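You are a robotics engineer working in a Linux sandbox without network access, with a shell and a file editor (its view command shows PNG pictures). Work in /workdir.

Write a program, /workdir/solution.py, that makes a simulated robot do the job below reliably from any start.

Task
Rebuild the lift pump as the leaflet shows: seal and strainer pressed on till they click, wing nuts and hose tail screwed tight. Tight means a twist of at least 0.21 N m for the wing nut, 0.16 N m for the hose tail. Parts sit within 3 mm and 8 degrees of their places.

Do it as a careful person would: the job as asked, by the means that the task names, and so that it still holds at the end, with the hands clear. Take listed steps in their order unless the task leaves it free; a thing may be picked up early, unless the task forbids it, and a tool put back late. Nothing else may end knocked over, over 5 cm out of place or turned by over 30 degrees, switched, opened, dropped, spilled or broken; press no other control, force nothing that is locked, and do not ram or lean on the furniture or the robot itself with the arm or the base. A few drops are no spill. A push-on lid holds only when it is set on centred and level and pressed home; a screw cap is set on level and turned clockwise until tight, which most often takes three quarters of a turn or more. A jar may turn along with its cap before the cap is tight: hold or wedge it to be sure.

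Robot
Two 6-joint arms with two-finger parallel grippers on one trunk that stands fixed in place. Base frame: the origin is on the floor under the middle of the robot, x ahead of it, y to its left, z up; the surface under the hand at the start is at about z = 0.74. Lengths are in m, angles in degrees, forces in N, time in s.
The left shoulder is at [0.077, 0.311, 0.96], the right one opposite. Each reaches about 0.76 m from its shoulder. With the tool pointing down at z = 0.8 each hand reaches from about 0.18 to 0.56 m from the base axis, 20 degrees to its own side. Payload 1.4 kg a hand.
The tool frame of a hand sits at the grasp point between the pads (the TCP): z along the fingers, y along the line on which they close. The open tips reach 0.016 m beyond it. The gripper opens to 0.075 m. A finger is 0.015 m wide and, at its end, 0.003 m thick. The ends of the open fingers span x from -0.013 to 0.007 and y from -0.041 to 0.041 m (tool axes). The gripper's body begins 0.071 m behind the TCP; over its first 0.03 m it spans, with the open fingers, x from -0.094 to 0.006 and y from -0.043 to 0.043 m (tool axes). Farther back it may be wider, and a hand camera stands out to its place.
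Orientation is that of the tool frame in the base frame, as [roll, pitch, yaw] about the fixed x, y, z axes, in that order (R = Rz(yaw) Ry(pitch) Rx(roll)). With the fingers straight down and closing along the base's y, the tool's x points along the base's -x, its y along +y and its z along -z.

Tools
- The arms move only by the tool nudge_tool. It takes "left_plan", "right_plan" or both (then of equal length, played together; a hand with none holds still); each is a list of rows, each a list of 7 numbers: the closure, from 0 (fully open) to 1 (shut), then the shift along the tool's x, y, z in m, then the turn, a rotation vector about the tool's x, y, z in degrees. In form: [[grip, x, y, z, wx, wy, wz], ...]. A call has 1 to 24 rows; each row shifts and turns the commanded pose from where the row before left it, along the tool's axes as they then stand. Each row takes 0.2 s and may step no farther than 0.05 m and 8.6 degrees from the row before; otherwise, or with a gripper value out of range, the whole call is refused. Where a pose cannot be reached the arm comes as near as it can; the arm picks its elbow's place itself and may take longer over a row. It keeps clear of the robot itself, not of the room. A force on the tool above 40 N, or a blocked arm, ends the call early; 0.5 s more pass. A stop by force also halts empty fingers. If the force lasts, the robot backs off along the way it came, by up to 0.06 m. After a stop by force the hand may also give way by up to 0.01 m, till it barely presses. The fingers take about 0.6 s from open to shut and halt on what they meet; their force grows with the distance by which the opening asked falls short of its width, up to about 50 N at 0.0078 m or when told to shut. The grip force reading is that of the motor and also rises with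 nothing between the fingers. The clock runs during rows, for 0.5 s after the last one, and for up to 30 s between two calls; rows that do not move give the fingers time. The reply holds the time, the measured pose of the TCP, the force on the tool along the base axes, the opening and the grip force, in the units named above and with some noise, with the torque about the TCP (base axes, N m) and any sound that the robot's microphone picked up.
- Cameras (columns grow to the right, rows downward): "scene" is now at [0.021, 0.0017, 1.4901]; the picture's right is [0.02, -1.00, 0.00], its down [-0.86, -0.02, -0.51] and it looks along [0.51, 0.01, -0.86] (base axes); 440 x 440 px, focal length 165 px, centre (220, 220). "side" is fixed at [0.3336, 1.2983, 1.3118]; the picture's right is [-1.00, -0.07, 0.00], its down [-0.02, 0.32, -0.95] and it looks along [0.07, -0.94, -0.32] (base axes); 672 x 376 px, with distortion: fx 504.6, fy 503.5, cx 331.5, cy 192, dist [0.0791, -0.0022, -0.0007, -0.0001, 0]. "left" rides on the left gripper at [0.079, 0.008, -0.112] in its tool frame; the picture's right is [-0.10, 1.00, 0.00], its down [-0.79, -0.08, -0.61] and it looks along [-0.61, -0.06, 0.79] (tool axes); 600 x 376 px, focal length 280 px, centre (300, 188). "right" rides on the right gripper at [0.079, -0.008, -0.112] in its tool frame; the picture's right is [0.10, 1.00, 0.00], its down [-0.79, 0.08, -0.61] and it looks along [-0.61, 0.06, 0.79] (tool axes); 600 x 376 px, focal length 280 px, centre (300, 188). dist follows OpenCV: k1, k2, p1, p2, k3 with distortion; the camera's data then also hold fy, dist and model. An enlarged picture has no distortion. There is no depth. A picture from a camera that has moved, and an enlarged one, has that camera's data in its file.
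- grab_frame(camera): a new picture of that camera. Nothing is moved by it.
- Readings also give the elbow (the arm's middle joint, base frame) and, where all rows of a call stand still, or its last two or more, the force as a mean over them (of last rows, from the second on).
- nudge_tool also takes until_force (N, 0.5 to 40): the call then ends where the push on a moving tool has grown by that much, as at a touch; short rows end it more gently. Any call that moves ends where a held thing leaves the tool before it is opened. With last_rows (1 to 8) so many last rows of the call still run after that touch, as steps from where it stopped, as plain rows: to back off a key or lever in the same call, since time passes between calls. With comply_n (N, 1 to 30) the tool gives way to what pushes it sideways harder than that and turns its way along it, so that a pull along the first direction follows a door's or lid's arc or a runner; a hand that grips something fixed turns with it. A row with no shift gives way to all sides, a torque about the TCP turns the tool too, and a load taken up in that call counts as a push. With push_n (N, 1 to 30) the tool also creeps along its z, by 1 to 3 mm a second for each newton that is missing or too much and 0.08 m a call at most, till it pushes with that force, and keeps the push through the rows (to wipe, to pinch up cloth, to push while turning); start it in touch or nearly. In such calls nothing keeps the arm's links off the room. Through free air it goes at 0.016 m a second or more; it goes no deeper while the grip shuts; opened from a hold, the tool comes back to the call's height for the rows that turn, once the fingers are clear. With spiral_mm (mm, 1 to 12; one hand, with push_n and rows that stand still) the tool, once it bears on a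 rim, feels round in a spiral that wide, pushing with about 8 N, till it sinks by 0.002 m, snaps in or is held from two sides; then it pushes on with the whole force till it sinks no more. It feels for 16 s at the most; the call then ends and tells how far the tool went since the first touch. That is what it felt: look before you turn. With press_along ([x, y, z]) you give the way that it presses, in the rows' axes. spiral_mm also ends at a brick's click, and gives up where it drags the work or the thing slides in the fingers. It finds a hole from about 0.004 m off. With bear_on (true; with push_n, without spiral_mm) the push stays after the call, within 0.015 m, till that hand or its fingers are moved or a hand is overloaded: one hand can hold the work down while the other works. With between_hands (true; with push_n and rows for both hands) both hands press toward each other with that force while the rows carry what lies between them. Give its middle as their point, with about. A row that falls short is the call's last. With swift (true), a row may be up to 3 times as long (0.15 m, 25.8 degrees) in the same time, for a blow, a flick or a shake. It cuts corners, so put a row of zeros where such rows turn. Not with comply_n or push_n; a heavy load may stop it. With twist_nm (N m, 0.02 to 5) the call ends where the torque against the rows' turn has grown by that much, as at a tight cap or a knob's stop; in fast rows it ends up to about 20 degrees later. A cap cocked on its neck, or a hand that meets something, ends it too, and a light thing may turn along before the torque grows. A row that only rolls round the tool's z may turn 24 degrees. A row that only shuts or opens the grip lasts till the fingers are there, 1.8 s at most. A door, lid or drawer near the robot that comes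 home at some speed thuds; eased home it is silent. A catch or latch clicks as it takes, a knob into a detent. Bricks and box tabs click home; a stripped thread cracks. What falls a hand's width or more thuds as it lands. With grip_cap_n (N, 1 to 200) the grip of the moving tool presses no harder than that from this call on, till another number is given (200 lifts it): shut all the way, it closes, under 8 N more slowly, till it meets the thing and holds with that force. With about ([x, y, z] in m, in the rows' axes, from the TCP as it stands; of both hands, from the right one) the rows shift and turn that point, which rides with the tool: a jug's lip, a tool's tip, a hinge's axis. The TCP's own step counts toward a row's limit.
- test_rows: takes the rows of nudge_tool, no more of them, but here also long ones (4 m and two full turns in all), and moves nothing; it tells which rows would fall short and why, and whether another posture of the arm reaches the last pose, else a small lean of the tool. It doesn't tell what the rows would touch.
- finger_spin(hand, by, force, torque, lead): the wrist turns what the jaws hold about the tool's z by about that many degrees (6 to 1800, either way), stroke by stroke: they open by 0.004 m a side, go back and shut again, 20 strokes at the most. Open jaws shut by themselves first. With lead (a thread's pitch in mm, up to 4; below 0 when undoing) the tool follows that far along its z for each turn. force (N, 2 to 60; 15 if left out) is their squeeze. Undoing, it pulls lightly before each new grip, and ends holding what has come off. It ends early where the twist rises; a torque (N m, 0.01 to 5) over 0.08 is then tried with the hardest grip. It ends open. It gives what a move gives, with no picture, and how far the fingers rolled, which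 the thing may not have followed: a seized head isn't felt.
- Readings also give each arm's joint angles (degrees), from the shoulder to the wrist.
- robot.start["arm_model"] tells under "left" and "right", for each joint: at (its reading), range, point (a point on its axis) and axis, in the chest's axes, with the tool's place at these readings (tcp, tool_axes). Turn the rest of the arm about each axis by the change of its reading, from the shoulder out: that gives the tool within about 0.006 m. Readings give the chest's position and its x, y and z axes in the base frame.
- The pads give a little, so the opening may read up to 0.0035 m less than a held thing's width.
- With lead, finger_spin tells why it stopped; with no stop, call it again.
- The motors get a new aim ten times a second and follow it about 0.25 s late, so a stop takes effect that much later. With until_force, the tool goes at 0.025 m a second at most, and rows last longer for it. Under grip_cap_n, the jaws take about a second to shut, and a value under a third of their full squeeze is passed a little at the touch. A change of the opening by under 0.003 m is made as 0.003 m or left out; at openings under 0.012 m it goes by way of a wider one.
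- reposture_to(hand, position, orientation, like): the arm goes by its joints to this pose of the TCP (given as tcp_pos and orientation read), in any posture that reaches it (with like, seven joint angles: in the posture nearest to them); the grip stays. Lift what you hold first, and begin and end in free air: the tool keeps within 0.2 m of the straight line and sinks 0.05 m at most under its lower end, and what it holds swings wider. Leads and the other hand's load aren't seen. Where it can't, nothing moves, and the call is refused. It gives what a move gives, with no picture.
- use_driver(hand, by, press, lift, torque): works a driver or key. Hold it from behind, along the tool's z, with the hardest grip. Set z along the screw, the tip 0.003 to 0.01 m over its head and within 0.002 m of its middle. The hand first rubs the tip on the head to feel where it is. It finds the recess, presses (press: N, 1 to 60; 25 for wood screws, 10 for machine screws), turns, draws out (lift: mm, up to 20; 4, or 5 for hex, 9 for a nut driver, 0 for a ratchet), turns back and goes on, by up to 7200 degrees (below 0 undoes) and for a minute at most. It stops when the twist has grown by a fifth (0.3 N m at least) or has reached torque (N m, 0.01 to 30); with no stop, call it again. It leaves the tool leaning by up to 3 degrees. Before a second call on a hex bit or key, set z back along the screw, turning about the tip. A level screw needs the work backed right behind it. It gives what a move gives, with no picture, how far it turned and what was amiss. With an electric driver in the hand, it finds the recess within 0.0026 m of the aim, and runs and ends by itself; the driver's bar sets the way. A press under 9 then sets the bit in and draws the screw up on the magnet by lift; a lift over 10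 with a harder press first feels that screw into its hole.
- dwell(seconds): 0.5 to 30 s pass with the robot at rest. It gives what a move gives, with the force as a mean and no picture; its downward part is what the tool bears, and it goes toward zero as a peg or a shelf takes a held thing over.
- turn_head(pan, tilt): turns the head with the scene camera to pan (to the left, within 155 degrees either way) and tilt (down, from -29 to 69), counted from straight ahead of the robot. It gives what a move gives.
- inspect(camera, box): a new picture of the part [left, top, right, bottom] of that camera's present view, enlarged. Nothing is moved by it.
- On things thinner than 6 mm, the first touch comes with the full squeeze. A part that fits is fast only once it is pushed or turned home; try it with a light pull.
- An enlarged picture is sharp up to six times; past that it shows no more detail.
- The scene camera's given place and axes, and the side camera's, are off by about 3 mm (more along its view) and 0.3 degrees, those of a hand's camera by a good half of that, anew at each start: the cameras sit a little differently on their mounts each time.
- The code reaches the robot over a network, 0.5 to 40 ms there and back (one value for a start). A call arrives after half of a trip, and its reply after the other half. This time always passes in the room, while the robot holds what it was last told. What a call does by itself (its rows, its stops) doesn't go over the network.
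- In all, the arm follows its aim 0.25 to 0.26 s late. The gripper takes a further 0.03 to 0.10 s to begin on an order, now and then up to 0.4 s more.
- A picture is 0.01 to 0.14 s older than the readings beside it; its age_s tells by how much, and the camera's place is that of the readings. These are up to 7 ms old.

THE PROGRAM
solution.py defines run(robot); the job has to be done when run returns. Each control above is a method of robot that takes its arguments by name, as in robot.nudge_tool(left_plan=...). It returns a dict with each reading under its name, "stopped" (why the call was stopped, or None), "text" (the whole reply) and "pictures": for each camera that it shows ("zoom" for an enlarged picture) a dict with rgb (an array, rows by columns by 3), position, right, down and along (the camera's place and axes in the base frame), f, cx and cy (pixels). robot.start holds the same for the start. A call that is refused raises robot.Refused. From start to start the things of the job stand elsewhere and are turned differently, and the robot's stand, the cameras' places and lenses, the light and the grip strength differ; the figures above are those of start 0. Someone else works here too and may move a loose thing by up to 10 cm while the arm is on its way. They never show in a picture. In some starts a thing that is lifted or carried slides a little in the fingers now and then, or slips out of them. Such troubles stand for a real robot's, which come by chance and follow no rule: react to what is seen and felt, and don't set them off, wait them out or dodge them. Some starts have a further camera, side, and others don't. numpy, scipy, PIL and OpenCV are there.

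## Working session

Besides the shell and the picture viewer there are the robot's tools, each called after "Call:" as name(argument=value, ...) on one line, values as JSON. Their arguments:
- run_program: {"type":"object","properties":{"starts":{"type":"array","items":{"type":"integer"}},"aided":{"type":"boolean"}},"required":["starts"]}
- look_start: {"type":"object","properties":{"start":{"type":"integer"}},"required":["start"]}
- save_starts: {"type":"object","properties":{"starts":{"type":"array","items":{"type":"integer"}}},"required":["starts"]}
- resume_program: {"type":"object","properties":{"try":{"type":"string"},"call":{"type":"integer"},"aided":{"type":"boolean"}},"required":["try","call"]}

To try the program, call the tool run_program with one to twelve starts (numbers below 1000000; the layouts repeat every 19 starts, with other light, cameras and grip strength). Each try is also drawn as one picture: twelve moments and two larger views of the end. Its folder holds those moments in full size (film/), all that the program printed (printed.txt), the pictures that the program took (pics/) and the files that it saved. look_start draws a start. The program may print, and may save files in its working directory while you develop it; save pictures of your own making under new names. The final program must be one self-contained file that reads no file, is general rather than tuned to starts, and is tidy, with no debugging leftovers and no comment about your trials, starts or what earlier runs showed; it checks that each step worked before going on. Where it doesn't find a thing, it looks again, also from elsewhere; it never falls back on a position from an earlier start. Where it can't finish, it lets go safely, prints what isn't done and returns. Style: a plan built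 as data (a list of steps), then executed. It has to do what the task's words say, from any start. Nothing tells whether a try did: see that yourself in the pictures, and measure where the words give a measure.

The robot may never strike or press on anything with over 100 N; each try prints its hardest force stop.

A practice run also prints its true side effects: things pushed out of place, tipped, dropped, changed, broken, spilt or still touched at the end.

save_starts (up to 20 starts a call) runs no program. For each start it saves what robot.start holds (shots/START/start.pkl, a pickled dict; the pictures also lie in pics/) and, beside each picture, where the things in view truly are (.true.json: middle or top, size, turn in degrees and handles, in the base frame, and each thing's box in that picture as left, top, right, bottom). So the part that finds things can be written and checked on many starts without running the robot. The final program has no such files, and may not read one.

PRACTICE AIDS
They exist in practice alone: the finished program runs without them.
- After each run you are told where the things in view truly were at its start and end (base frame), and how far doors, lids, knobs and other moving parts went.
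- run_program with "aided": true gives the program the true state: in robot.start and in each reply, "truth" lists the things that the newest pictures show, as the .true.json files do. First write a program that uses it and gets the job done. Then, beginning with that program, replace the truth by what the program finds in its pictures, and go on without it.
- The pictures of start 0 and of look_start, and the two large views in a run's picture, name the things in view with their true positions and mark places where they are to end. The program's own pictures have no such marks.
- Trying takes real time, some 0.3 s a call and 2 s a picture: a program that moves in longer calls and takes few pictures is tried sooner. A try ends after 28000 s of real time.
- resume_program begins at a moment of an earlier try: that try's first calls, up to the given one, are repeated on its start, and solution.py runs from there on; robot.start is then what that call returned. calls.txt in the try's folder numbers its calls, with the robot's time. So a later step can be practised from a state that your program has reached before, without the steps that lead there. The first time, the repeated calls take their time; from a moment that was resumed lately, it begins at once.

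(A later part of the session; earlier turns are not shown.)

```bash
cd /workdir && wc -l dev/*.py | tail -40 && cat dev/job.py
```

```text
   122 dev/harness.py
     7 dev/head.py
   612 dev/job.py
    77 dev/kin.py
    67 dev/kin_old.py
    42 dev/m_parts.py
    29 dev/m_pump.py
   184 dev/models.py
    14 dev/mont.py
    70 dev/off.py
    67 dev/off_old.py
   337 dev/plan.py
    14 dev/sc.py
    21 dev/t60.py
    16 dev/t61.py
    21 dev/t62.py
     9 dev/truth.py
   188 dev/vis.py
   133 dev/vis_old.py
   143 dev/vis_v2.py
     7 dev/vw.py
    35 dev/x1.py
    13 dev/x10.py
    75 dev/x11.py
    23 dev/x12.py
    17 dev/x13.py
    71 dev/x2.py
    25 dev/x20.py
    50 dev/x21.py
     7 dev/x22.py
    12 dev/x23.py
    41 dev/x3.py
    35 dev/x4.py
    15 dev/x5.py
    30 dev/x6.py
    32 dev/x7.py
    52 dev/x8.py
    70 dev/x9.py
    68 dev/xlib.py
  3832 total


# ---------------------------------------------------------------- the plan

# Heights of the part's foot over the board: where it first meets the pump (entry), below which it is surely on
# (caught), where the hand lets go (release) and where it ends (seat). push: the force with which it is borne down
# while still held; press: the fingertips' opening to press it home with; click: it has to click; twist: the least
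# torque at which it is tight.
Step = collections.namedtuple('Step', 'part place entry caught release seat push press click twist', defaults=(0, 0, False, 0))

PLAN = [
    Step(SEAL, (0, 0), 79, 76, 61, 56.4, press=12, click=True),
    Step(IMPELLER, (0, 0), 79, 76.5, 66, 64.7, push=27, press=9),
    Step(GASKET, (0, 0), STUD_TOP, 81, 69, 66.2),
    Step(COVER, (0, 0), STUD_TOP, 81, 71, 70),
    *[Step(NUT, polar(STUD_CIRCLE, a)[:2], STUD_TOP, 84.8, 83.5, 76.5, twist=0.21) for a in STUDS],
    Step(STRAINER, (0, 0), 93.5, 90.5, 85.5, 83.5, press=8, click=True),
    Step(POPPET, OUTLET, 84.1, 80, 66, 60),
    Step(TAIL, OUTLET, 98, 83.4, 82, 76.4, twist=0.16),
]

TRIES = 10
TURNING_OPENING = 42


# ---------------------------------------------------------------- moving and looking

class Crew:
    """Both arms and the cameras at the bench."""

    def __init__(self, robot):
        self.robot, self.arms = robot, [Arm(robot, hand) for hand in ('left', 'right')]
        self.bench = self.scene_fix = self.scene_eye = None
        self.todo, self.begun, self.runners_up = list(PLAN), False, []

    def balls(self, arm):
        balls = hand_balls(round(arm.opening))
        if arm.held:
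            points = apply(arm.held.T, arm.held.part.points[::5])
            balls = np.vstack([balls, np.c_[points, np.zeros(len(points))]])
        return balls

    def parking(self, arm):
        side = np.sign(arm.chain.base[1, 3])
        return tool_pose((290, side * 370, 985), side * 17, 15)

    def is_parked(self, arm):
        return norm(gap(arm.tool(), self.parking(arm))) < 30

    def park(self, *arms):
        for arm in arms:
            if not self.is_parked(arm):
                self.swing(arm, self.parking(arm))

    def swing(self, arm, T):
        """Take the hand to T through free air; the turret arrives slowly, for it has play."""
        arm.regain()
        goal = arm.joints(T)
        short = np.eye(6)[0] * np.clip(goal[0] - arm.q[0], -1, 1)
        way = self.bench.route(arm, goal - short, self.balls(arm)) if self.bench else [goal - short]
        arm.follow([*way, goal - short, goal - short / 2, goal])

    def travel(self, arm, T):
        self.park(*[other for other in self.arms if other is not arm])
        try:
            self.swing(arm, T)
        except Trouble:
            self.bench.mishaps.append(T)
            raise

    def rise(self, arm, opening=None):
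        """Go straight up, letting go first if an opening is given."""
        if opening:
            arm.held = None
            arm.grip(opening)
        arm.regain()
        above = shifted(arm.tool(), (HOVER - 5) * EZ)
        if arm.held and STAND.distance(apply(above @ arm.held.T, arm.held.part.points)).min() < 12:
            above = shifted(above, 15 * EX)
        if arm.chain.leeway(arm.rough_joints(above)) > 0:
            arm.glide(above)
        else:
            arm.follow([arm.q - 5 * np.eye(6)[1]])

    def occluders(self, arm):
        """What may hide things from the arm's camera."""
        tool = arm.tool()
        others = [(hand_shape(arm.opening), tool), *self.bench.scenery()]
        return others + ([(arm.held.part.shape, tool @ arm.held.T)] if arm.held else [])

    def sight_kit(self, arm, wide=False):
        """Correct the arm's idea of its place by a look at the pump, and if wide at the whole board."""
        pump = apply(self.bench.board, 45 * EZ)
        pictures = [arm.look()] if wide else []
        if not wide or pictures[0].contains(pump, 30):
            pictures.append(arm.look(pump, 75))
        return arm.learn(pictures, KIT, self.bench.board, arm.camera, self.occluders(arm))

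    def viewpoint(self, arm, point, yaw, tilt, distance):
        """The tool pose from which the camera sees point just beyond the fingertips."""
        camera = tool_pose((0, 0, 0), yaw, tilt) @ arm.lens
        return tool_pose(point - distance * camera[:3, :3] @ unit(np.array([0, -0.33, 1])) - camera[:3, 3], yaw, tilt)

    def calibrate(self, arm):
        """Learn where the arm's camera and fingers truly are, from the fingers and the pump as it sees them."""
        target = apply(self.bench.board, 50 * EZ)
        ahead = bearing(target - arm.chain.base[:3, 3])
        side, good = np.sign(arm.chain.base[1, 3]), 0
        for turn, tilt, distance in [(0, 15, 270), (-50, 30, 240), (0, 45, 260), (55, 15, 230), (-85, -5, 240),
                                     (20, 30, 250), (-25, 20, 250)]:
            views = [self.viewpoint(arm, target, ahead + side * turn * (1 - tame), tilt + (40 - tilt) * tame, distance)
                     for tame in (0, 0.2, 0.4, 0.6)]
            views = [T for T in views if arm.chain.leeway(arm.rough_joints(T)) > 2 and self.bench.clearance(arm, self.balls(arm), T) > 20]
            if not views:
                continue
            self.travel(arm, views[0])
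            if not good:
                arm.learn([arm.look(apply(arm.tool(), (0, 0, 2)), 36)], open_fingers(), np.eye(4), arm.mount)
            good += self.sight_kit(arm, wide=True)
            if good == 4:
                break
        if good < 3:
            raise Trouble('the %s camera does not find the pump' % arm.hand)
        arm.wood = wood_colour(arm.look(), self.bench.board, self.occluders(arm))

    def go_and_see(self, points):
        """Bring a hand's camera to where it has a clear view of the points; that arm, or None."""
        bench, point, points = self.bench, points.mean(0), points[::len(points) // 40 + 1]
        views = [(arm, self.viewpoint(arm, point, bearing(point - arm.chain.base[:3, 3]) + turn, tilt, 215 + back), back)
                 for arm in self.arms for turn in range(-120, 121, 20) for tilt in range(-20, 61, 10) for back in (0, 35, 70)]
        costs = np.array([bench.effort(arm, T) + tool_tilt(T) / 15 + self.is_parked(arm) + back / 12 for arm, T, back in views])
        least, best = np.inf, None
        for k, in cheapest(costs, len(costs)):
            if costs[k] > least:
                break
            arm, T, _ = views[k]
            hidden = bench.unseen(points, (T @ arm.lens)[:3, 3]).mean()
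            cost = costs[k] + 15 * hidden + 60 * hidden ** 3
            if cost < least and bench.clearance(arm, hand_balls(FULL_OPENING), T) > 15:
                least, best = cost, (arm, T)
        if best:
            arm, T = best
            if arm.opening < FULL_OPENING - 20:
                arm.grip(FULL_OPENING)
            self.travel(arm, T)
            return arm

    def survey(self):
        """Find the kit, the clutter and the parts that are still loose with the scene camera."""
        self.park(*self.arms)
        picture, bench = overview(self.robot), self.bench
        if bench:
            picture.at = self.scene_fix @ picture.at
        others = [(thing.part.shape, thing.T) for thing in bench.built] if bench else []
        seen = find_board(picture, others)
        board = pose((*seen[:2, 3], BOARD_TOP)) @ spin(bearing(seen[:3, 0]))
        if not bench:
            bench, self.scene_fix = Bench(board), board @ inv(seen)
            picture.at = self.scene_fix @ picture.at
        elif norm(gap(bench.board, board) * (1, 1, 0, 0, 0, 4)) > 2.5:
            bench.move_board(board)
        leaflet = find_leaflet(picture, bench.board)
        if leaflet is None and bench.leaflet is None:
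            raise Trouble('the leaflet is not to be seen')
        bench.leaflet = bench.leaflet if leaflet is None else leaflet
        picture.wood = wood_colour(picture, bench.board)
        bench.map_table(picture)
        others = [(PUMP, bench.board), *bench.scenery()]
        self.bench, self.scene_eye, bench.loose, self.runners_up = bench, picture.at[:3, 3], [], []
        for part in PARTS:
            count = sum(step.part is part for step in self.todo)
            if count:
                pixels = blobs(bench, picture, part, others)[:count + 2]
                found = [Thing(part, sighting.T) for sighting in spot(bench, picture, part, others, pixels)]
                bench.loose += found[:count]
                self.runners_up += found[count:]
                others += [(part.shape, thing.T) for thing in found[:count]]

    def sight(self, arm, thing, reach, anyhow=False):
        """Find a loose thing anew within reach of its place: lying much as it did, or else anyhow."""
        bench, part = self.bench, thing.part
        picture, others = arm.look(thing.middle, part.radius + reach), self.occluders(arm) + [(PUMP, bench.board)]
        found = [identify(bench, picture, part, [thing.T], min(reach, 10), others)]
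        if anyhow:
            pixels = sorted(blobs(bench, picture, part, others)[:3], key=lambda uv: norm(uv - picture.project(thing.middle)))
            found += spot(bench, picture, part, others, pixels[:1])
        best = max(found, key=lambda sighting: sighting.score)
        if anyhow and not best.sure and best.overlap > 0.4:
            guesses = [turned(sighting.T, apply(sighting.T, part.middle), polar(lean, a))
                       for sighting in found for lean in (12, 24, 36) for a in range(0, 360, 30)]
            best = identify(bench, picture, part, guesses, 10, others, leaning=True)
        if best.sure:
            thing.T = read_marks(picture, part, best.T) if anyhow else best.T
        return best.sure

    def sight_held(self, arm, slack=1.0):
        """Measure how the held part sits between the fingers, slack scaling how far it may have slid; whether it is seen."""
        held = arm.held
        if arm.opening < 3:
            raise Trouble('the %s is not in the hand' % held.part.name)
        picture = arm.look(apply(arm.tool(), held.middle), held.part.radius + 8).but(at=arm.mount())
        spot, lever = held.grasp.spot, np.eye(6)
        lever[:3, 3:] = np.radians(np.cross(np.eye(3), held.T[:3, 3] - spot)).T
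        for slack in (slack, 4):
            doubt = spread((slack, 0.5, slack), (2, 3 * slack, 2)) + spread(0, (0, 0, 3 * slack), held.T[:3, :3])
            swings = np.arange(-2, 3) * 3 * slack if held.part.period > 15 else [0]
            guesses = [turned(held.T, spot, held.T[:3, 2] * a + EY * b) for a in swings for b in np.arange(-1, 2) * 4 * slack]
            result = trace(picture, held.part, guesses, 2 * slack, lever @ doubt @ lever.T, [(hand_shape(arm.opening), np.eye(4))])
            if result.share > 0.3:
                held.T = result.T
                return True
        return False

    def sweep(self):
        """Pictures of the whole table by the hands' cameras, with the arm; first of what the scene camera cannot see."""
        bench = self.bench
        P = bench.MAP[4::2, ::2].reshape(-1, 3)
        P = P[bench.on_table(P) & (bench.from_clutter(P) > 0) & (P[:, 0] < 720)]
        P[:, 2] = bench.ground(P) + 5
        P = P[~LEAFLET.hides(P, self.scene_eye, bench.leaflet) & (bench.gaps(P) > 4)]
        patch = norm(P[:, None] - grid(range(185, 700, 120), range(-420, 421, 140), [TABLE_TOP]).reshape(-1, 3)).argmin(1)
        urge = bench.unseen(P, self.scene_eye) * np.exp(-(P[:, 1] / 400) ** 2) + 0.02
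        for _ in range(36):
            group = patch == np.bincount(patch, urge).argmax()
            if urge[group].sum() < 0.3:
                return
            group &= urge > urge[group].max() / 3
            urge[group] /= 4
            try:
                arm = self.go_and_see(P[group])
            except Trouble:
                continue
            if arm:
                picture = arm.look(P[group].mean(0), 110)
                near = picture.contains(P, 25) & (norm(P - picture.at[:3, 3]) < 340)
                urge[near & ~picture.hidden(P, self.occluders(arm) + [(PUMP, bench.board)])] = 0
                yield arm, picture

    def candidates(self, part):
        """Things that may be the part: those known, those in a new overview, then those that a hand's camera turns up."""
        bench = self.bench
        yield from [thing for thing in bench.loose if thing.part is part][:1]
        self.survey()
        yield from [thing for thing in bench.loose + self.runners_up if thing.part is part]
        for arm, picture in self.sweep():
            others = self.occluders(arm) + [(PUMP, bench.board)] + [(thing.part.shape, thing.T) for thing in bench.loose]
            for sighting in spot(bench, picture, part, others, blobs(bench, picture, part, others)[:2]):
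                if sighting.merit > 0.6:
                    yield Thing(part, sighting.T)

    def locate(self, part):
        """A loose part of that kind, seen from close by."""
        bench = self.bench
        for thing in self.candidates(part):
            bench.loose = [other for other in bench.loose if other is not thing]
            arm = self.go_and_see(thing.crown)
            if not arm:
                continue
            self.sight_kit(arm, wide=True)
            if self.sight(arm, thing, 28, anyhow=True):
                bench.loose = [thing] + [other for other in bench.loose if norm(other.middle - thing.middle) > 12]
                return thing
        raise Trouble('no %s is to be found' % part.name)


# ---------------------------------------------------------------- the assembly

class Job(Crew):
    def seat(self, step, height=None):
        return self.bench.board @ pose((*step.place, height or step.seat))

    def errand(self):
        """What the planner needs to know of the present step."""
        step = self.todo[0]
        return self.bench, self.arms, self.seat(step, step.release), bool(step.twist)

    def reach_for(self, thing):
        """Bring an open hand over the thing, ready for the Move that is returned."""
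        move = next_move(*self.errand(), thing)
        for _ in range(4):
            if not move:
                raise Trouble('the %s cannot be got at' % thing.part.name)
< truncated lines 324-350 >
...       if norm(gap(arm.tool(), start)[:3]) > 1.5:
            arm.glide(start)
        if not move.direct:
            arm.lower(arm.tool()[2, 3] - start[2, 3] + 5)
        arm.grip(0, HARD if move.direct else 18)
        if arm.opening < 3:
            raise Trouble('the fingers missed the %s' % thing.part.name)
        T = inv(grasp.T) if -6 < arm.opening - grasp.width < 4 else thing.part.pinched(inv(grasp.T), arm.opening)
        arm.held = Thing(thing.part, inv(grasp.T) if T is None else T, grasp)
        self.bench.loose.remove(thing)
        self.rise(arm)
        if not self.sight_held(arm, 2) or T is None:
            return False
        self.bench.mishaps.pop()
        return True

    def set_down(self, arm):
        """Put what the arm holds on a free spot."""
        held, T = arm.held, set_down_pose(self.bench, arm, functools.partial(choose, *self.errand(), tries=200))
        self.travel(arm, shifted(T, 25 * EZ))
        self.sight_kit(arm, wide=True)
        arm.glide(T, step=6)
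        arm.lower(2)
        arm.relax()
        self.bench.loose.insert(0, Thing(held.part, held.part.settled(T @ held.T)))
        self.rise(arm, min(held.grasp.width + 16, FULL_OPENING))

    def fitting_pose(self, arm, step, like=None):
        """The tool pose at which the held part is on its place, to be let go: one near like, or the best; or None."""
        held, seat = arm.held, self.seat(step, step.release)
        spins = np.array([spin(a) for a in range(0, 360, 2)]) if step.twist or held.part.period == 15 else held.part.spins
        T = seat @ spins @ inv(held.T)
        if like is not None:
            return T[turn_between(T, like).argmin()]
        opening = release_opening(held.grasp)
        if step.twist:
            low, high = free_turn(self.bench, arm, seat, inv(held.T), opening)
            return seat @ spin(high - 5) @ inv(held.T) if high - low > 50 else None
        for k in cheapest(self.bench.effort(arm, T)):
            if self.bench.clearance(arm, hand_balls(opening), T[k]) > -1:
                return T[k]

    def feel_in(self, arm, T):
        """Lower the tool past T, stirring it if it is held up on a rim; whether it got there."""
        arm.lower(arm.tool()[2, 3] - T[2, 3] + 3.5)
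        for radius in (4, 6, 8):
            over = arm.tool()[2, 3] - T[2, 3]
            if over < 0:
                break
            ring = [arm.joints(shifted(T, polar(radius, a, over))) + arm.lead(-2.5 * EZ) for a in range(0, 451, 45)]
            arm.run([*ring, arm.joints(shifted(T, -5 * EZ))])
        return arm.tool()[2, 3] < T[2, 3]

    def bear_down(self, arm, most, done):
        """Push straight down, ever harder, till done() or up to the force most."""
        with contextlib.suppress(Stopped):
            for force in range(most % 5 + 5, most + 1, 5):
                arm.run([arm.q + arm.lead(-force * EZ)], 0.4)
                if done():
                    break
        arm.relax()

    def put_on(self, arm, step):
        """Put the held part on its place and let go; False if it is held so that it cannot go there."""
        def at(height):
            return shifted(T, (height - step.release) * EZ)

        for _ in range(4):
            T = self.fitting_pose(arm, step)
            if T is None:
                return False
            self.travel(arm, at(step.entry + 22))
            self.begun = True
            for height in (step.entry + 9, step.entry + 3):
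                self.sight_kit(arm)
                if not self.sight_held(arm):
                    raise Trouble('the %s sits oddly in the hand' % step.part.name)
                T = self.fitting_pose(arm, step, like=T)
                (arm.glide if height > step.entry + 5 else arm.settle)(at(height))
            if self.feel_in(arm, at(step.caught)):
                break
            arm.glide(at(step.entry + 22))
        else:
            raise Trouble('the %s does not go on' % step.part.name)
        if step.twist:
            self.start_thread(arm, step, T)
        elif step.push:
            self.bear_down(arm, step.push, lambda: arm.tool()[2, 3] < at(step.seat - 3)[2, 3])
        else:
            arm.lower(arm.tool(arm.aim)[2, 3] - T[2, 3] + 3)
        self.rise(arm, release_opening(arm.held.grasp))
        return True

    def start_thread(self, arm, step, T):
        """Turn the held part on as far as the wrist goes, bearing on it lightly."""
        seat = self.seat(step, step.release)
        low, _ = free_turn(self.bench, arm, seat, inv(seat) @ T, release_opening(arm.held.grasp))
        sweep = (-low) % 360
        path = [arm.joints(turned(T, seat[:3, 3], -a * EZ)) for a in np.linspace(0, sweep, int(sweep / 12) + 2)[1:]]
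        arm.run(arm.ahead(path + arm.lead(-2.5 * EZ)), 2)

    def find_on_seat(self, arm, step):
        """The step's part as the arm's camera sees it on its place, home or not, even cocked; None if it is not there."""
        part, heights = step.part, np.linspace(step.seat, step.caught, int((step.caught - step.seat) / 6) + 2)
        self.sight_kit(arm)
        picture = arm.look(apply(self.seat(step, heights.mean()), part.middle), part.radius + 14)
        guesses = [self.seat(step, z) @ spin(a) for z in heights for a in (range(0, 180, 10) if part is NUT else [0])]
        others = self.occluders(arm) + [(PUMP, self.bench.board)]
        result = trace(picture, part, guesses, 4, spread((0.4, 0.4, 4), (2, 2, 8)), others)
        if result.share < 0.28 and not step.twist:
            guesses = [turned(T, self.seat(step, step.entry)[:3, 3], polar(10, a)) for T in guesses for a in range(0, 360, 45)]
            cocked = trace(picture, part, guesses, 4, spread((1, 1, 4), (5, 5, 8)), others)
            result = cocked if cocked.share > result.share + 0.1 else result
        off = gap(self.seat(step), result.T)
        if result.share > 0.22 and norm(off[:2]) < 3.5 and off[2] > -3 and angle_between(result.T[:3, 2], EZ) < 20:
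            return Thing(part, result.T)

    def height(self, thing):
        return thing.T[2, 3] - BOARD_TOP

    def is_home(self, step, thing):
        return self.height(thing) < step.seat + 2.2 and angle_between(thing.T[:3, 2], EZ) < 7

    def has_clicked(self):
        return any(sound in arm.heard for arm in self.arms for sound in ('snap', 'click'))

    def press(self, step, thing, most):
        """Press the part home with two fingertips, till it clicks or with the force most."""
        bench, top = self.bench, apply(self.seat(step), 2 * step.part.middle)
        ways = [(arm, tool_pose(top, bearing(top - arm.chain.base[:3, 3]) + turn, tilt) @ pose((-5.5, 0, -16)))
                for arm in self.arms for turn in range(-60, 61, 15) for tilt in range(15, 46, 5)]
        costs = np.array([bench.effort(arm, T) + self.is_parked(arm) for arm, T in ways])
        ways = [ways[k] for k, in cheapest(costs, 60)]
        free = [(arm, T) for arm, T in ways if bench.clearance(arm, hand_balls(step.press), T) > 1]
        if not free:
            raise Trouble('there is no room to press the %s' % step.part.name)
        (arm, T), touch = free[0], self.height(thing) - step.seat
        clear = max(touch, step.entry + BOARD_TOP - top[2])
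        self.travel(arm, shifted(T, (clear + 20) * EZ))
        arm.grip(step.press)
        self.sight_kit(arm)
        arm.settle(shifted(T, (clear + 3) * EZ))
        if not self.feel_in(arm, shifted(T, max(touch + 2, clear - 3) * EZ)):
            raise Trouble('the fingertips do not reach the %s' % step.part.name)
        arm.lower(arm.tool(arm.aim)[2, 3] - T[2, 3] - touch + 5)
        self.bear_down(arm, most, lambda: step.click and self.has_clicked())
        self.rise(arm)
        arm.grip(FULL_OPENING - 15)
        return arm

    def screw(self, step, thing):
        """Turn the part, looking at it before each stroke, till it has proved tight in two different grips."""
        seat, ways = self.seat(step), []
        for arm in self.arms:
            for tilt in range(10, 56, 5):
                hold = tool_pose(7.5 * EZ, 0, tilt) @ pose((1.5 - min(tilt, 45) / 8, 0, -13))
                low, high = free_turn(self.bench, arm, shifted(seat, 3 * EZ), hold, TURNING_OPENING)
                stroke = min(high - low, 215)
                worth = 0.4 * stroke + 60 * ((stroke + 6) // 90) - abs(tilt - 17) - 15 * self.is_parked(arm)
                ways.append((worth, arm, hold, low, high))
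        _, arm, hold, low, high = max(ways, key=lambda way: way[0])
        if high - low < 75:
            raise Trouble('there is no room to turn the %s' % step.part.name)

        def tool(yaw, lift=0.0):
            return shifted(seat, (rest + lift) * EZ) @ spin(yaw) @ hold

        def arc(start, end, lift=0.0):
            return [arm.joints(tool(yaw, lift)) for yaw in np.linspace(start, end, int(abs(end - start) / 20) + 2)[1:]]

        rest = least = self.height(thing) - step.seat
        arm.grip(TURNING_OPENING)
        self.travel(arm, tool(high, 30))
        arm.glide(tool(high, 3))
        idle, firm, end = 0, 0, low
        while idle < 1300:
            thing = self.find_on_seat(arm, step)
            if not thing:
                raise Trouble('the %s is not on its thread' % step.part.name)
            rest, start = self.height(thing) - step.seat, high
            gently = rest < 3 or firm
            if step.part is NUT:
                square = high - (high - bearing((inv(seat) @ thing.T)[:3, 0]) + 12) % 90 + 12
                start = min(high, square if gently and square > low + 35 else square + 12)
            if firm and start < end + 45 and start > low + 120:
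                start -= 90
            idle, least = (0, rest) if rest < least - 0.5 else (idle + max(start - low, 90), least)
            grip = [*arc(high, start), arm.joints(tool(start)), 0]
            turn = list(arc(start, low) + arm.lead(-(2.5 if rest > step.release - step.seat - 1.5 else 0.5) * EZ))
            try:
                arm.run(arm.ahead(grip if gently else grip + turn), 3, squeeze=HARD if gently else 30)
                twist = self.tighten(arm, step, turn, firm) if gently else 0
            except Stopped:
                if arm.opening > 3:
                    raise
                twist = 0
                arm.let_go(TURNING_OPENING)
            firm = firm + (twist > step.twist + 0.05) if twist > step.twist - 0.05 else 0
            if firm == 2:
                self.rise(arm)
                return arm
            end = low + (bearing((inv(seat) @ arm.tool() @ inv(hold))[:3, 0]) - low + 30) % 360 - 30
            arm.follow([TURNING_OPENING, arm.joints(tool(end, 3)), *arc(end, high, 3)], 3)
        raise Trouble('the %s does not screw down' % step.part.name)

    def tighten(self, arm, step, turn, firm):
        """Turn till the twist rises, unless the part was firm before, then in small steps till it is tight; the twist."""
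        width, most = arm.opening, 0
        if not firm:
            with contextlib.suppress(Stopped):
                arm.run(arm.ahead(turn), 2, twist_nm=0.15)
                return 0
        T, axis = arm.tool(), self.seat(step)[:3, 3]
        with contextlib.suppress(Stopped):
            for angle in np.arange(3, min(turn_between(T, arm.tool(turn[-1])) + 8, 30 if firm else 50), 3.5):
                if most > step.twist + 0.13 or abs(arm.opening - width) > 1.5:
                    break
                arm.run([arm.joints(turned(T, axis, -angle * EZ))])
                most = max(most, arm.wringing())
        arm.let_go(TURNING_OPENING)
        return most

    def bring(self, step):
        """Fetch the step's part, turning it upright on the way if need be, and put it on its place; the arm that did."""
        for _ in range(7):
            thing = self.locate(step.part)
            move = self.reach_for(thing)
            if self.take(thing, move) and move.direct and self.put_on(move.arm, step):
                return move.arm
            self.set_down(move.arm)
        raise Trouble('the %s does not come into a good grip' % step.part.name)

    def carry_out(self, step):
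        """One step of the plan, or what is left of it."""
        part, thing = step.part, None
        if self.begun:
            arm = self.go_and_see(Thing(part, self.seat(step, step.caught)).crown)
            thing = arm and self.find_on_seat(arm, step)
        if thing and not (step.press or step.twist or self.is_home(step, thing)):
            self.bench.loose.insert(0, thing)
            thing = None
        if not thing:
            for arm in self.arms:
                arm.heard = ''
            arm = self.bring(step)
            thing = self.find_on_seat(arm, step)
        if thing and step.twist:
            thing = self.find_on_seat(self.screw(step, thing), step)
        for most in (27, 31, 34) if step.press else ():
            if thing and (self.height(thing) > step.seat + 1.5 or step.click and not self.has_clicked()):
                thing = self.find_on_seat(self.press(step, thing, most), step)
        if not thing or not self.is_home(step, thing):
            raise Trouble('the %s is not home' % part.name)
        self.bench.built.append(thing)
        self.todo, self.begun = self.todo[1:], False

    def get_ready(self, again):
        """Find everything and calibrate both arms; again means with the head turned otherwise."""
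        self.bench = None
        self.robot.turn_head(pan=(0, 6, -6)[again % 3], tilt=(60, 55, 65)[again % 3])
        self.survey()
        for arm in self.arms:
            self.calibrate(arm)

    def recover(self):
        """Free both hands, whatever they were at, and park them."""
        for arm in self.arms:
            if self.is_parked(arm) and not arm.held:
                continue
            arm.relax()
            if not arm.held or arm.opening < 3:
                arm.held = None
                arm.grip(min(max(arm.opening + 12, 30), FULL_OPENING))
            if self.bench and self.bench.clearance(arm, self.balls(arm), arm.tool()) < 15:
                self.rise(arm)
            if arm.held:
                self.set_down(arm)
            self.park(arm)

    def persist(self, action):
        """Try an action, which is told how often it has failed, till it succeeds; whether it did."""
        for failures in range(TRIES):
            try:
                if failures:
                    self.recover()
                action(failures)
                return True
            except Exception as trouble:
                print('Trouble:', trouble)
        return False

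    def work(self):
        going = self.persist(self.get_ready)
        while going and self.todo:
            going = self.persist(lambda failures: self.carry_out(self.todo[0]))
        self.persist(lambda failures: self.recover())
        if self.todo:
            print('Not done:', ', '.join(step.part.name for step in self.todo))
        else:
            print('The pump is rebuilt.')


def run(robot):
    Job(robot).work()
```

```bash
cd /workdir && cat dev/plan.py
```

```text
# ---------------------------------------------------------------- the bench, and ways to move things on it

HOVER = 45.0
DETOUR = 12.0


class Thing:
    """A part at a pose: on the bench, or (with its grasp) in the frame of the tool that holds it."""

    def __init__(self, part, T, grasp=None):
        self.part, self.T, self.grasp = part, T, grasp

    @property
    def middle(self):
        return apply(self.T, self.part.middle)

    @property
    def crown(self):
        """Some points just over it."""
        P = apply(self.T, self.part.points)
        return P[P[:, 2] > P[:, 2].min() + 2][::len(P) // 25 + 1] + 2 * EZ


def relief(reach):
    """Charts round the board's middle, a mm to the cell: the height of the ground, and how far it is flat."""
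    P = grid(range(-reach, reach + 1), range(-reach, reach + 1), [0])[:, :, 0]
    height = np.full(P.shape[:2], TABLE_TOP)
    for solid in BOARD.solids + POSTS.solids + PUMP.solids[:5]:
        corners = solid.edges(1e4 * EX, 2.0)[0]
        (left, front, _), (right, back, top) = corners.min(0) - 1, corners.max(0)
        near = (P[..., 0] >= left) & (P[..., 0] <= right + 1) & (P[..., 1] >= front) & (P[..., 1] <= back + 1)
        near[near] = solid.distance(P[near] + (top - 0.1) * EZ) < 0
        height[near] = np.maximum(height[near], BOARD_TOP + top)
    return height, ndimage.distance_transform_edt(ndimage.maximum_filter(height, 3) == height)


class Bench:
    """Where the kit, the leaflet, the parts and the clutter are."""

    CELL = 5
    MAP = grid(range(130, 801, CELL), range(-480, 481, CELL), [TABLE_TOP])[:, :, 0]
    HEIGHT, FLAT = relief(360)

    def __init__(self, board):
        self.board, self.leaflet, self.loose, self.built, self.mishaps = board, None, [], [], []
        self.table_tint = np.zeros(2)
        self.table, self.open_ground = np.ones(self.MAP.shape[:2]), np.full(self.MAP.shape[:2], 999.0)

    def map_table(self, picture):
        """Find the table's front edge, and the clutter: whatever large thing hides the table, kit and leaflet apart."""
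        P = self.MAP.reshape(-1, 3)
        tint = picture.tint(picture.sample(picture.project(self.MAP)))
        kit = picture.hidden(P - EZ, [(KIT, self.board), (LEAFLET, self.leaflet)]).reshape(tint.shape[:2])
        beside = ndimage.distance_transform_edt(~kit) * self.CELL
        self.table_tint = np.median(tint[(beside > 15) & (beside < 50)], 0)
        clear = (beside < 12) | (norm(tint - self.table_tint) < 0.13)
        table = np.maximum.accumulate(ndimage.binary_opening(clear, iterations=2), axis=0)
        covered = ndimage.binary_closing(np.pad(table & ~clear, 3, 'edge'))[3:-3, 3:-3]
        core = ndimage.distance_transform_edt(covered) * self.CELL > 42
        if core.any():
            away, nearest = ndimage.distance_transform_edt(~core, return_indices=True)
            alike = norm(tint - ndimage.median_filter(tint, (9, 9, 1))[tuple(nearest)]) < 0.2
            clutter = ndimage.binary_dilation(covered & (away * self.CELL < 47), iterations=8, mask=covered & alike)
            self.open_ground = (ndimage.distance_transform_edt(~clutter) - ndimage.distance_transform_edt(clutter)) * self.CELL
        unseen = picture.hidden(P, [(STAND, np.eye(4))]).reshape(table.shape).any(1).sum() + 4
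        table[:unseen] = table[unseen]
        self.table = ndimage.median_filter(table.astype(float), (1, 21))

    def look_up(self, chart, P, **options):
        return ndimage.map_coordinates(chart, (P - self.MAP[0, 0])[:, :2].T / self.CELL, order=1, **options)

    def on_table(self, P):
        return self.look_up(self.table, P) > 0.5

    def from_clutter(self, P):
        """How far the places under the points P are from the foot of the clutter."""
        return self.look_up(self.open_ground, P, mode='nearest')

    def scenery(self):
        """The shapes, with their poses, that stand in the way of a view, the pump apart."""
        return [(STAND, np.eye(4)), (LEAFLET, self.leaflet)] + [(thing.part.shape, thing.T) for thing in self.built]

    def unseen(self, P, eye):
        """Which of the points P cannot be seen from eye."""
        return np.any([shape.hides(P, eye, at) for shape, at in [(KIT, self.board), *self.scenery()]], 0)

    def move_board(self, board):
        for thing in self.built:
            thing.T = board @ inv(self.board) @ thing.T
        self.board = board

    def ground(self, P, chart=HEIGHT):
        """Height of the table, the board or what is fixed on it (or what else is charted), under the points P."""
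        cells = apply(inv(self.board), np.atleast_2d(P))[:, :2].T + len(chart) // 2
        return ndimage.map_coordinates(chart, cells, order=0, mode='nearest')

    def is_flat(self, P, radius):
        return self.ground(P, self.FLAT) > radius

    def gaps(self, P, r=0.0, things=()):
        """The gaps between balls of radius r at P and the table, the kit or the things."""
        gaps = P[:, 2] - TABLE_TOP
        low = P[:, 2] - r < BOARD_TOP + 35
        shapes = [(BOARD, self.board, low), (POSTS, self.board, low),
                  (PUMP, self.board, norm(P - apply(self.board, 40 * EZ)) - r < 115)]
        shapes += [(thing.part.shape, thing.T, norm(P - thing.middle) - r < thing.part.radius + 25) for thing in things]
        for shape, at, near in shapes:
            if near.any():
                gaps[near] = np.minimum(gaps[near], shape.distance(apply(inv(at), P[near])))
        return gaps - r

    def clearance(self, arm, balls, T, but=None):
        """The least gap between balls on the arm's tool at T and anything else; clutter is taken to rise like a steep heap.

        The robot shuns its own stand by the joints' readings, so that gap is also reckoned by them.
        """
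        P, r = apply(T, balls[:, :3]), balls[:, 3]
        stand = (STAND.distance(P) - r).min()
        if stand < 30 and np.isfinite(q := arm.rough_joints(T)).all():
            stand = min(stand, (STAND.distance(apply(arm.chain.forward(q), balls[:, :3])) - r).min() - 4)
        clutter = 0.55 * (P[:, 2] - TABLE_TOP) + 0.84 * self.from_clutter(P)
        turret = norm(P[:, :2] - arm.chain.base[:2, 3]) - 65
        shunned = np.min([clutter, turret, LEAFLET.distance(apply(inv(self.leaflet), P))], 0) - r - 5
        return min(stand, shunned.min(), self.gaps(P, r, [thing for thing in self.loose + self.built if thing is not but]).min())

    def route(self, arm, goal, balls):
        """Joint angles from where the arm is to goal: lifted at the shoulder, and kept off the stand, as far as is needed."""
        ends = [(T[:3, 3], self.clearance(arm, balls, T)) for T in (arm.tool(), arm.tool(goal))]

        def exits(q):
            out = arm.rough_joints(shifted(arm.tool(q), (30, 0, 15)))
            return [q, out] if arm.tool(q)[0, 3] < 290 and arm.chain.leeway(out) > 0 else [q]

        def spare(path):
            """The least gap along the path, counted from the one wanted; and the least gap itself."""
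            poses = [arm.tool(q) for a, b in zip([arm.q, *path], path) for q in np.linspace(a, b, int(norm(b - a) / 5) + 2)[1:]]
            gaps = np.array([self.clearance(arm, balls, T) for T in poses])
            wanted = [min(22, *[room + 0.25 * norm(T[:3, 3] - end) for end, room in ends]) for T in poses]
            return (gaps - wanted).min(), gaps.min()

        tried = []
        for lift, first, last in itertools.product(np.outer((0, 3, 6, 10, 15, 21, 28), np.eye(6)[1]), exits(arm.q), exits(goal)):
            corners = [arm.q, first, first - lift, last - lift, last, goal]
            path = [b for a, b in zip(corners, corners[1:]) if (a != b).any()] or [goal]
            tried.append((spare(path), path))
            if tried[-1][0][0] > -2:
                return path
        (_, least), path = max(tried, key=lambda way: sum(way[0]))
        if least < min(0, *[room for _, room in ends]) - 8:
            raise Trouble('no free way for the arm')
        return path

    def effort(self, arm, T):
        """How awkward tool poses are for the arm, or like ones that went wrong; infinite where out of reach."""
        q = arm.rough_joints(T)
        leeway = np.minimum(arm.chain.leeway(q), arm.chain.leeway(arm.rough_joints(pose(HOVER * EZ) @ T)))
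        tilt = tool_tilt(T)
        cost = (((tilt - 15) / 22) ** 2 + (T[..., 2, 1] / 0.15) ** 2 + (np.maximum(0, 20 - leeway) / 8) ** 2
                + (q[..., 5] / 70) ** 2 + ((q[..., 4] - 90) / 40) ** 2)
        for bad in self.mishaps:
            cost = cost + 4 * np.exp(-(norm(T[..., :3, 3] - bad[:3, 3]) / 60) ** 2 - (turn_between(T, bad) / 25) ** 2)
        return np.where((leeway > 4) & (np.abs(T[..., 2, 1]) < 0.6) & (tilt > -45) & (tilt < 80), cost, np.inf)

    def free_places(self, radius):
        """Flat spots where a thing of that radius can be set down."""
        P = grid(range(250, 521, 25), range(-225, 226, 25), [0]).reshape(-1, 3)
        P[:, 2] = self.ground(P)
        free = self.is_flat(P, radius + 8) & self.on_table(P - (radius + 50) * EX) & (self.from_clutter(P) > radius + 60)
        free &= LEAFLET.distance(apply(inv(self.leaflet), P)) > radius + 70
        for thing in [*self.loose, Thing(COVER, self.board)]:
            free &= norm((P - thing.middle)[:, :2]) > radius + thing.part.radius + 25
        return P[free]


def tool_tilt(T):
    return np.degrees(np.arctan2(-T[..., 2, 0], -T[..., 2, 2]))


def turn_between(T, other):
    return np.degrees(np.arccos(np.clip(((T[..., :3, :3] * other[:3, :3]).sum((-1, -2)) - 1) / 2, -1, 1)))


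def plainly_blocked(T):
    """For an array of tool poses: whether the hand is in the table, or its body in the robot's stand."""
    blocked = (T[..., 2, :3] @ HAND_CORNERS.T).min(-1) + T[..., 2, 3] < TABLE_TOP - 1
    for *centre, r in hand_balls(0)[hand_balls(0)[:, 3] >= 10]:
        blocked |= STAND.distance((T @ [*centre, 1]).reshape(-1, 4)[:, :3]).reshape(blocked.shape) < r - 1
    return blocked


def cheapest(costs, count=400):
    """Indices of the finite costs, from the lowest up."""
    order = np.argsort(costs, axis=None)[:count]
    return [np.unravel_index(k, costs.shape) for k in order if np.isfinite(costs.flat[k])]


def release_opening(grasp):
    return grasp.width + 7


ROUND = np.array([spin(a) for a in range(0, 360, 15)])
SET_DOWN_TILTS = np.arange(-35, 66, 5)
Move = collections.namedtuple('Move', 'arm grasp start opening direct cost')


def set_down_costs(part, G):
    """For each of the tool poses G in the part's frame: what it costs to set the part down at each tool tilt."""
    ups = np.array([tool_pose((0, 0, 0), 0, tilt)[2, :3] for tilt in SET_DOWN_TILTS])
    up = np.einsum('gij,tj->gti', G[:, :3, :3], ups)
    room = (up * G[:, None, :3, 3]).sum(-1) + (ups @ HAND_CORNERS.T).min(-1) - (up @ part.points[::3].T).min(-1)
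    return np.where(room > -1, part.upset(up) + 0.5 * np.maximum(0, 3 - room) ** 2, np.inf)


def grasp_table(part, grasps):
    """The grasps, their poses, and for each what it costs to set the part down and take it anew."""
    G = np.array([grasp.T for grasp in grasps])
    return grasps, G, DETOUR + (set_down_costs(part, G) + ((SET_DOWN_TILTS - 15) / 22) ** 2).min(1)


@functools.lru_cache(None)
def exact_grasps(part):
    return grasp_table(part, [grasp for grasp in part.grasps if grasp.fits()])


def rough_grasps(thing):
    """Pinches from any side, good enough to carry a thing out of a tight spot."""
    grasps, P = [], apply(thing.T, thing.part.points)
    for yaw in range(0, 360, 12):
        extent = P @ polar(1, yaw + 90)
        a, b = P[extent > extent.max() - 1].mean(0), P[extent < extent.min() + 1].mean(0)
        width, contact = min(round(np.ptp(extent)), 59), 0.4 * (a - b) @ thing.T[:3, :3]
        grasps += [Grasp(thing.part, inv(thing.T) @ tool_pose((a + b) / 2, yaw, tilt), width, contact, *spot)
                   for tilt in (-30, -20, -10, -5, 0, 10, 20, 35, 50) for spot in PAD_SPOTS[1:]]
    return grasp_table(thing.part, grasps)


def choose(bench, arms, goal, screwed, thing, near=None, rough=False, tries=4000):
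    """The easiest Move, if any: take thing so that it fits on goal, and turns there if screwed, or to set it down better."""
    part = thing.part
    grasps, G, detour = rough_grasps(thing) if rough else exact_grasps(part)
    starts = thing.T @ part.spins[:1 if rough else None, None] @ G
    ends = goal @ (ROUND if screwed else part.spins)[:, None] @ G
    margins = np.array([grasp.margin for grasp in grasps])
    take = np.array([bench.effort(arm, starts) for arm in arms]) + (8 - margins) ** 2 / 9 + 2 * np.maximum(2.5 - margins, 0) ** 2
    take[:, plainly_blocked(pose(EZ) @ starts)] = np.inf
    if near is not None:
        take += turn_between(starts, near) / 20
    put = np.array([bench.effort(arm, ends) for arm in arms]) + (np.inf if rough else 0)
    if screwed:
        put[:, np.abs(tool_tilt(ends) - 28) > 25] = np.inf
        narrow, wide = (ndimage.maximum_filter1d(put, count, axis=1, mode='wrap') for count in (5, 7))
        put = (put + np.minimum(wide, narrow + 8)) / 2
    openings, crown = {}, thing.crown

    def cramp(arm, T, opening):
        room = bench.clearance(arm, hand_balls(opening), T, thing)
        return np.inf if room < -1 else 1.5 * max(0, 2.5 - room) ** 2

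    def weigh(costs, key, T, width, spares):
        """Once for each pose, choose the fingers' opening and add what lack of room or of sight costs; whether nothing was added."""
        if key in openings:
            return True
        arm = arms[key[1]]
        least = cost = cramp(arm, T, width + 2)
        for spare in spares if np.isfinite(least) else ():
            wide = max(least, cramp(arm, T, width + spare)) + (spares[0] - spare) ** 2 / 20
            if key not in openings or wide < cost:
                openings[key], cost = width + spare, wide
            if cost == least:
                break
        if costs is take and np.isfinite(cost):
            cost += 6 * bench.unseen(crown, (shifted(T, HOVER * EZ) @ arm.lens)[:3, 3]).mean()
        costs[key[1:]] += cost
        return not cost

    for _ in range(tries):
        total = take + np.minimum(put.min(1), detour)[:, None]
        a, s, g = np.unravel_index(total.argmin(), total.shape)
        grasp, e = grasps[g], put[a, :, g].argmin()
        direct = put[a, e, g] < detour[g]
        if not np.isfinite(total[a, s, g]):
            return None
        if (weigh(take, ('take', a, s, g), shifted(starts[s, g], 3 * EZ), grasp.width, (16, 10, 6))
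                and (not direct or weigh(put, ('put', a, e, g), ends[e, g], grasp.width, (7,)))):
            return Move(arms[a], grasp, starts[s, g], openings['take', a, s, g], direct, total[a, s, g])


def next_move(*situation, **options):
    """What choose() gives, or a rough Move where that is much easier."""
    move = choose(*situation, **options)
    if move is None or move.cost > 40:
        rough = choose(*situation, rough=True, **options)
        if rough and (move is None or rough.cost + 5 < move.cost):
            return rough
    return move


def set_down_pose(bench, arm, outlook):
    """A tool pose at which what the arm holds can be let go on a free spot, so that the next Move, outlook(thing), is easy."""
    held, places = arm.held, bench.free_places(arm.held.part.radius)
    ahead = bearing(np.array([380, 0, 0]) - arm.chain.base[:3, 3])
    remote = norm((places[:, :2] - (370, 0)) / (80, 150))[:, None] ** 2
    best, best_pose = np.inf, None
    for yaw in range(-120, 121, 30):
        turns = [tool_pose((0, 0, 0), ahead + yaw, tilt) @ held.T for tilt in SET_DOWN_TILTS]
        T = np.array([held.part.standing(turn[:3, :3]) @ inv(held.T) for turn in turns])
        T = np.array([pose(place) @ T for place in places]).reshape(-1, *T.shape)
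        costs = bench.effort(arm, T) + set_down_costs(held.part, inv(held.T)[None])[0] + remote
        for k in cheapest(costs, 150):
            if costs[k] > best:
                break
            if (bench.clearance(arm, hand_balls(held.grasp.width + 16), T[k]) > -1
                    and bench.clearance(arm, hand_balls(FULL_OPENING), shifted(T[k], 20 * EZ)) > 12):
                move = outlook(Thing(held.part, held.part.settled(T[k] @ held.T)))
                total = costs[k] + (move.cost if move else 99)
                if total < best:
                    best, best_pose = total, T[k]
                break
    if best_pose is None:
        raise Trouble('there is no place to set the %s down' % held.part.name)
    return best_pose


def free_turn(bench, arm, seat, hold, opening):
    """The widest range of yaws, (low, high), through which the tool can go at seat @ spin(yaw) @ hold."""
    yaws = np.arange(-180, 180, 5) + bearing(seat[:3, 3] - arm.chain.base[:3, 3]) - bearing(np.cross((seat @ hold)[:3, 1], EZ))
    T = seat @ np.array([spin(yaw) for yaw in yaws]) @ hold
    free = np.minimum(arm.chain.leeway(arm.rough_joints(T)), arm.chain.leeway(arm.rough_joints(pose(30 * EZ) @ T))) > 4
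    for k in np.flatnonzero(free):
        free[k] = bench.clearance(arm, hand_balls(opening), T[k]) > 0.5
    runs, count = ndimage.label(free)
    if not count:
        return 0.0, 0.0
    yaws = yaws[runs == 1 + np.bincount(runs)[1:].argmax()]
    return yaws[0], yaws[-1]
```

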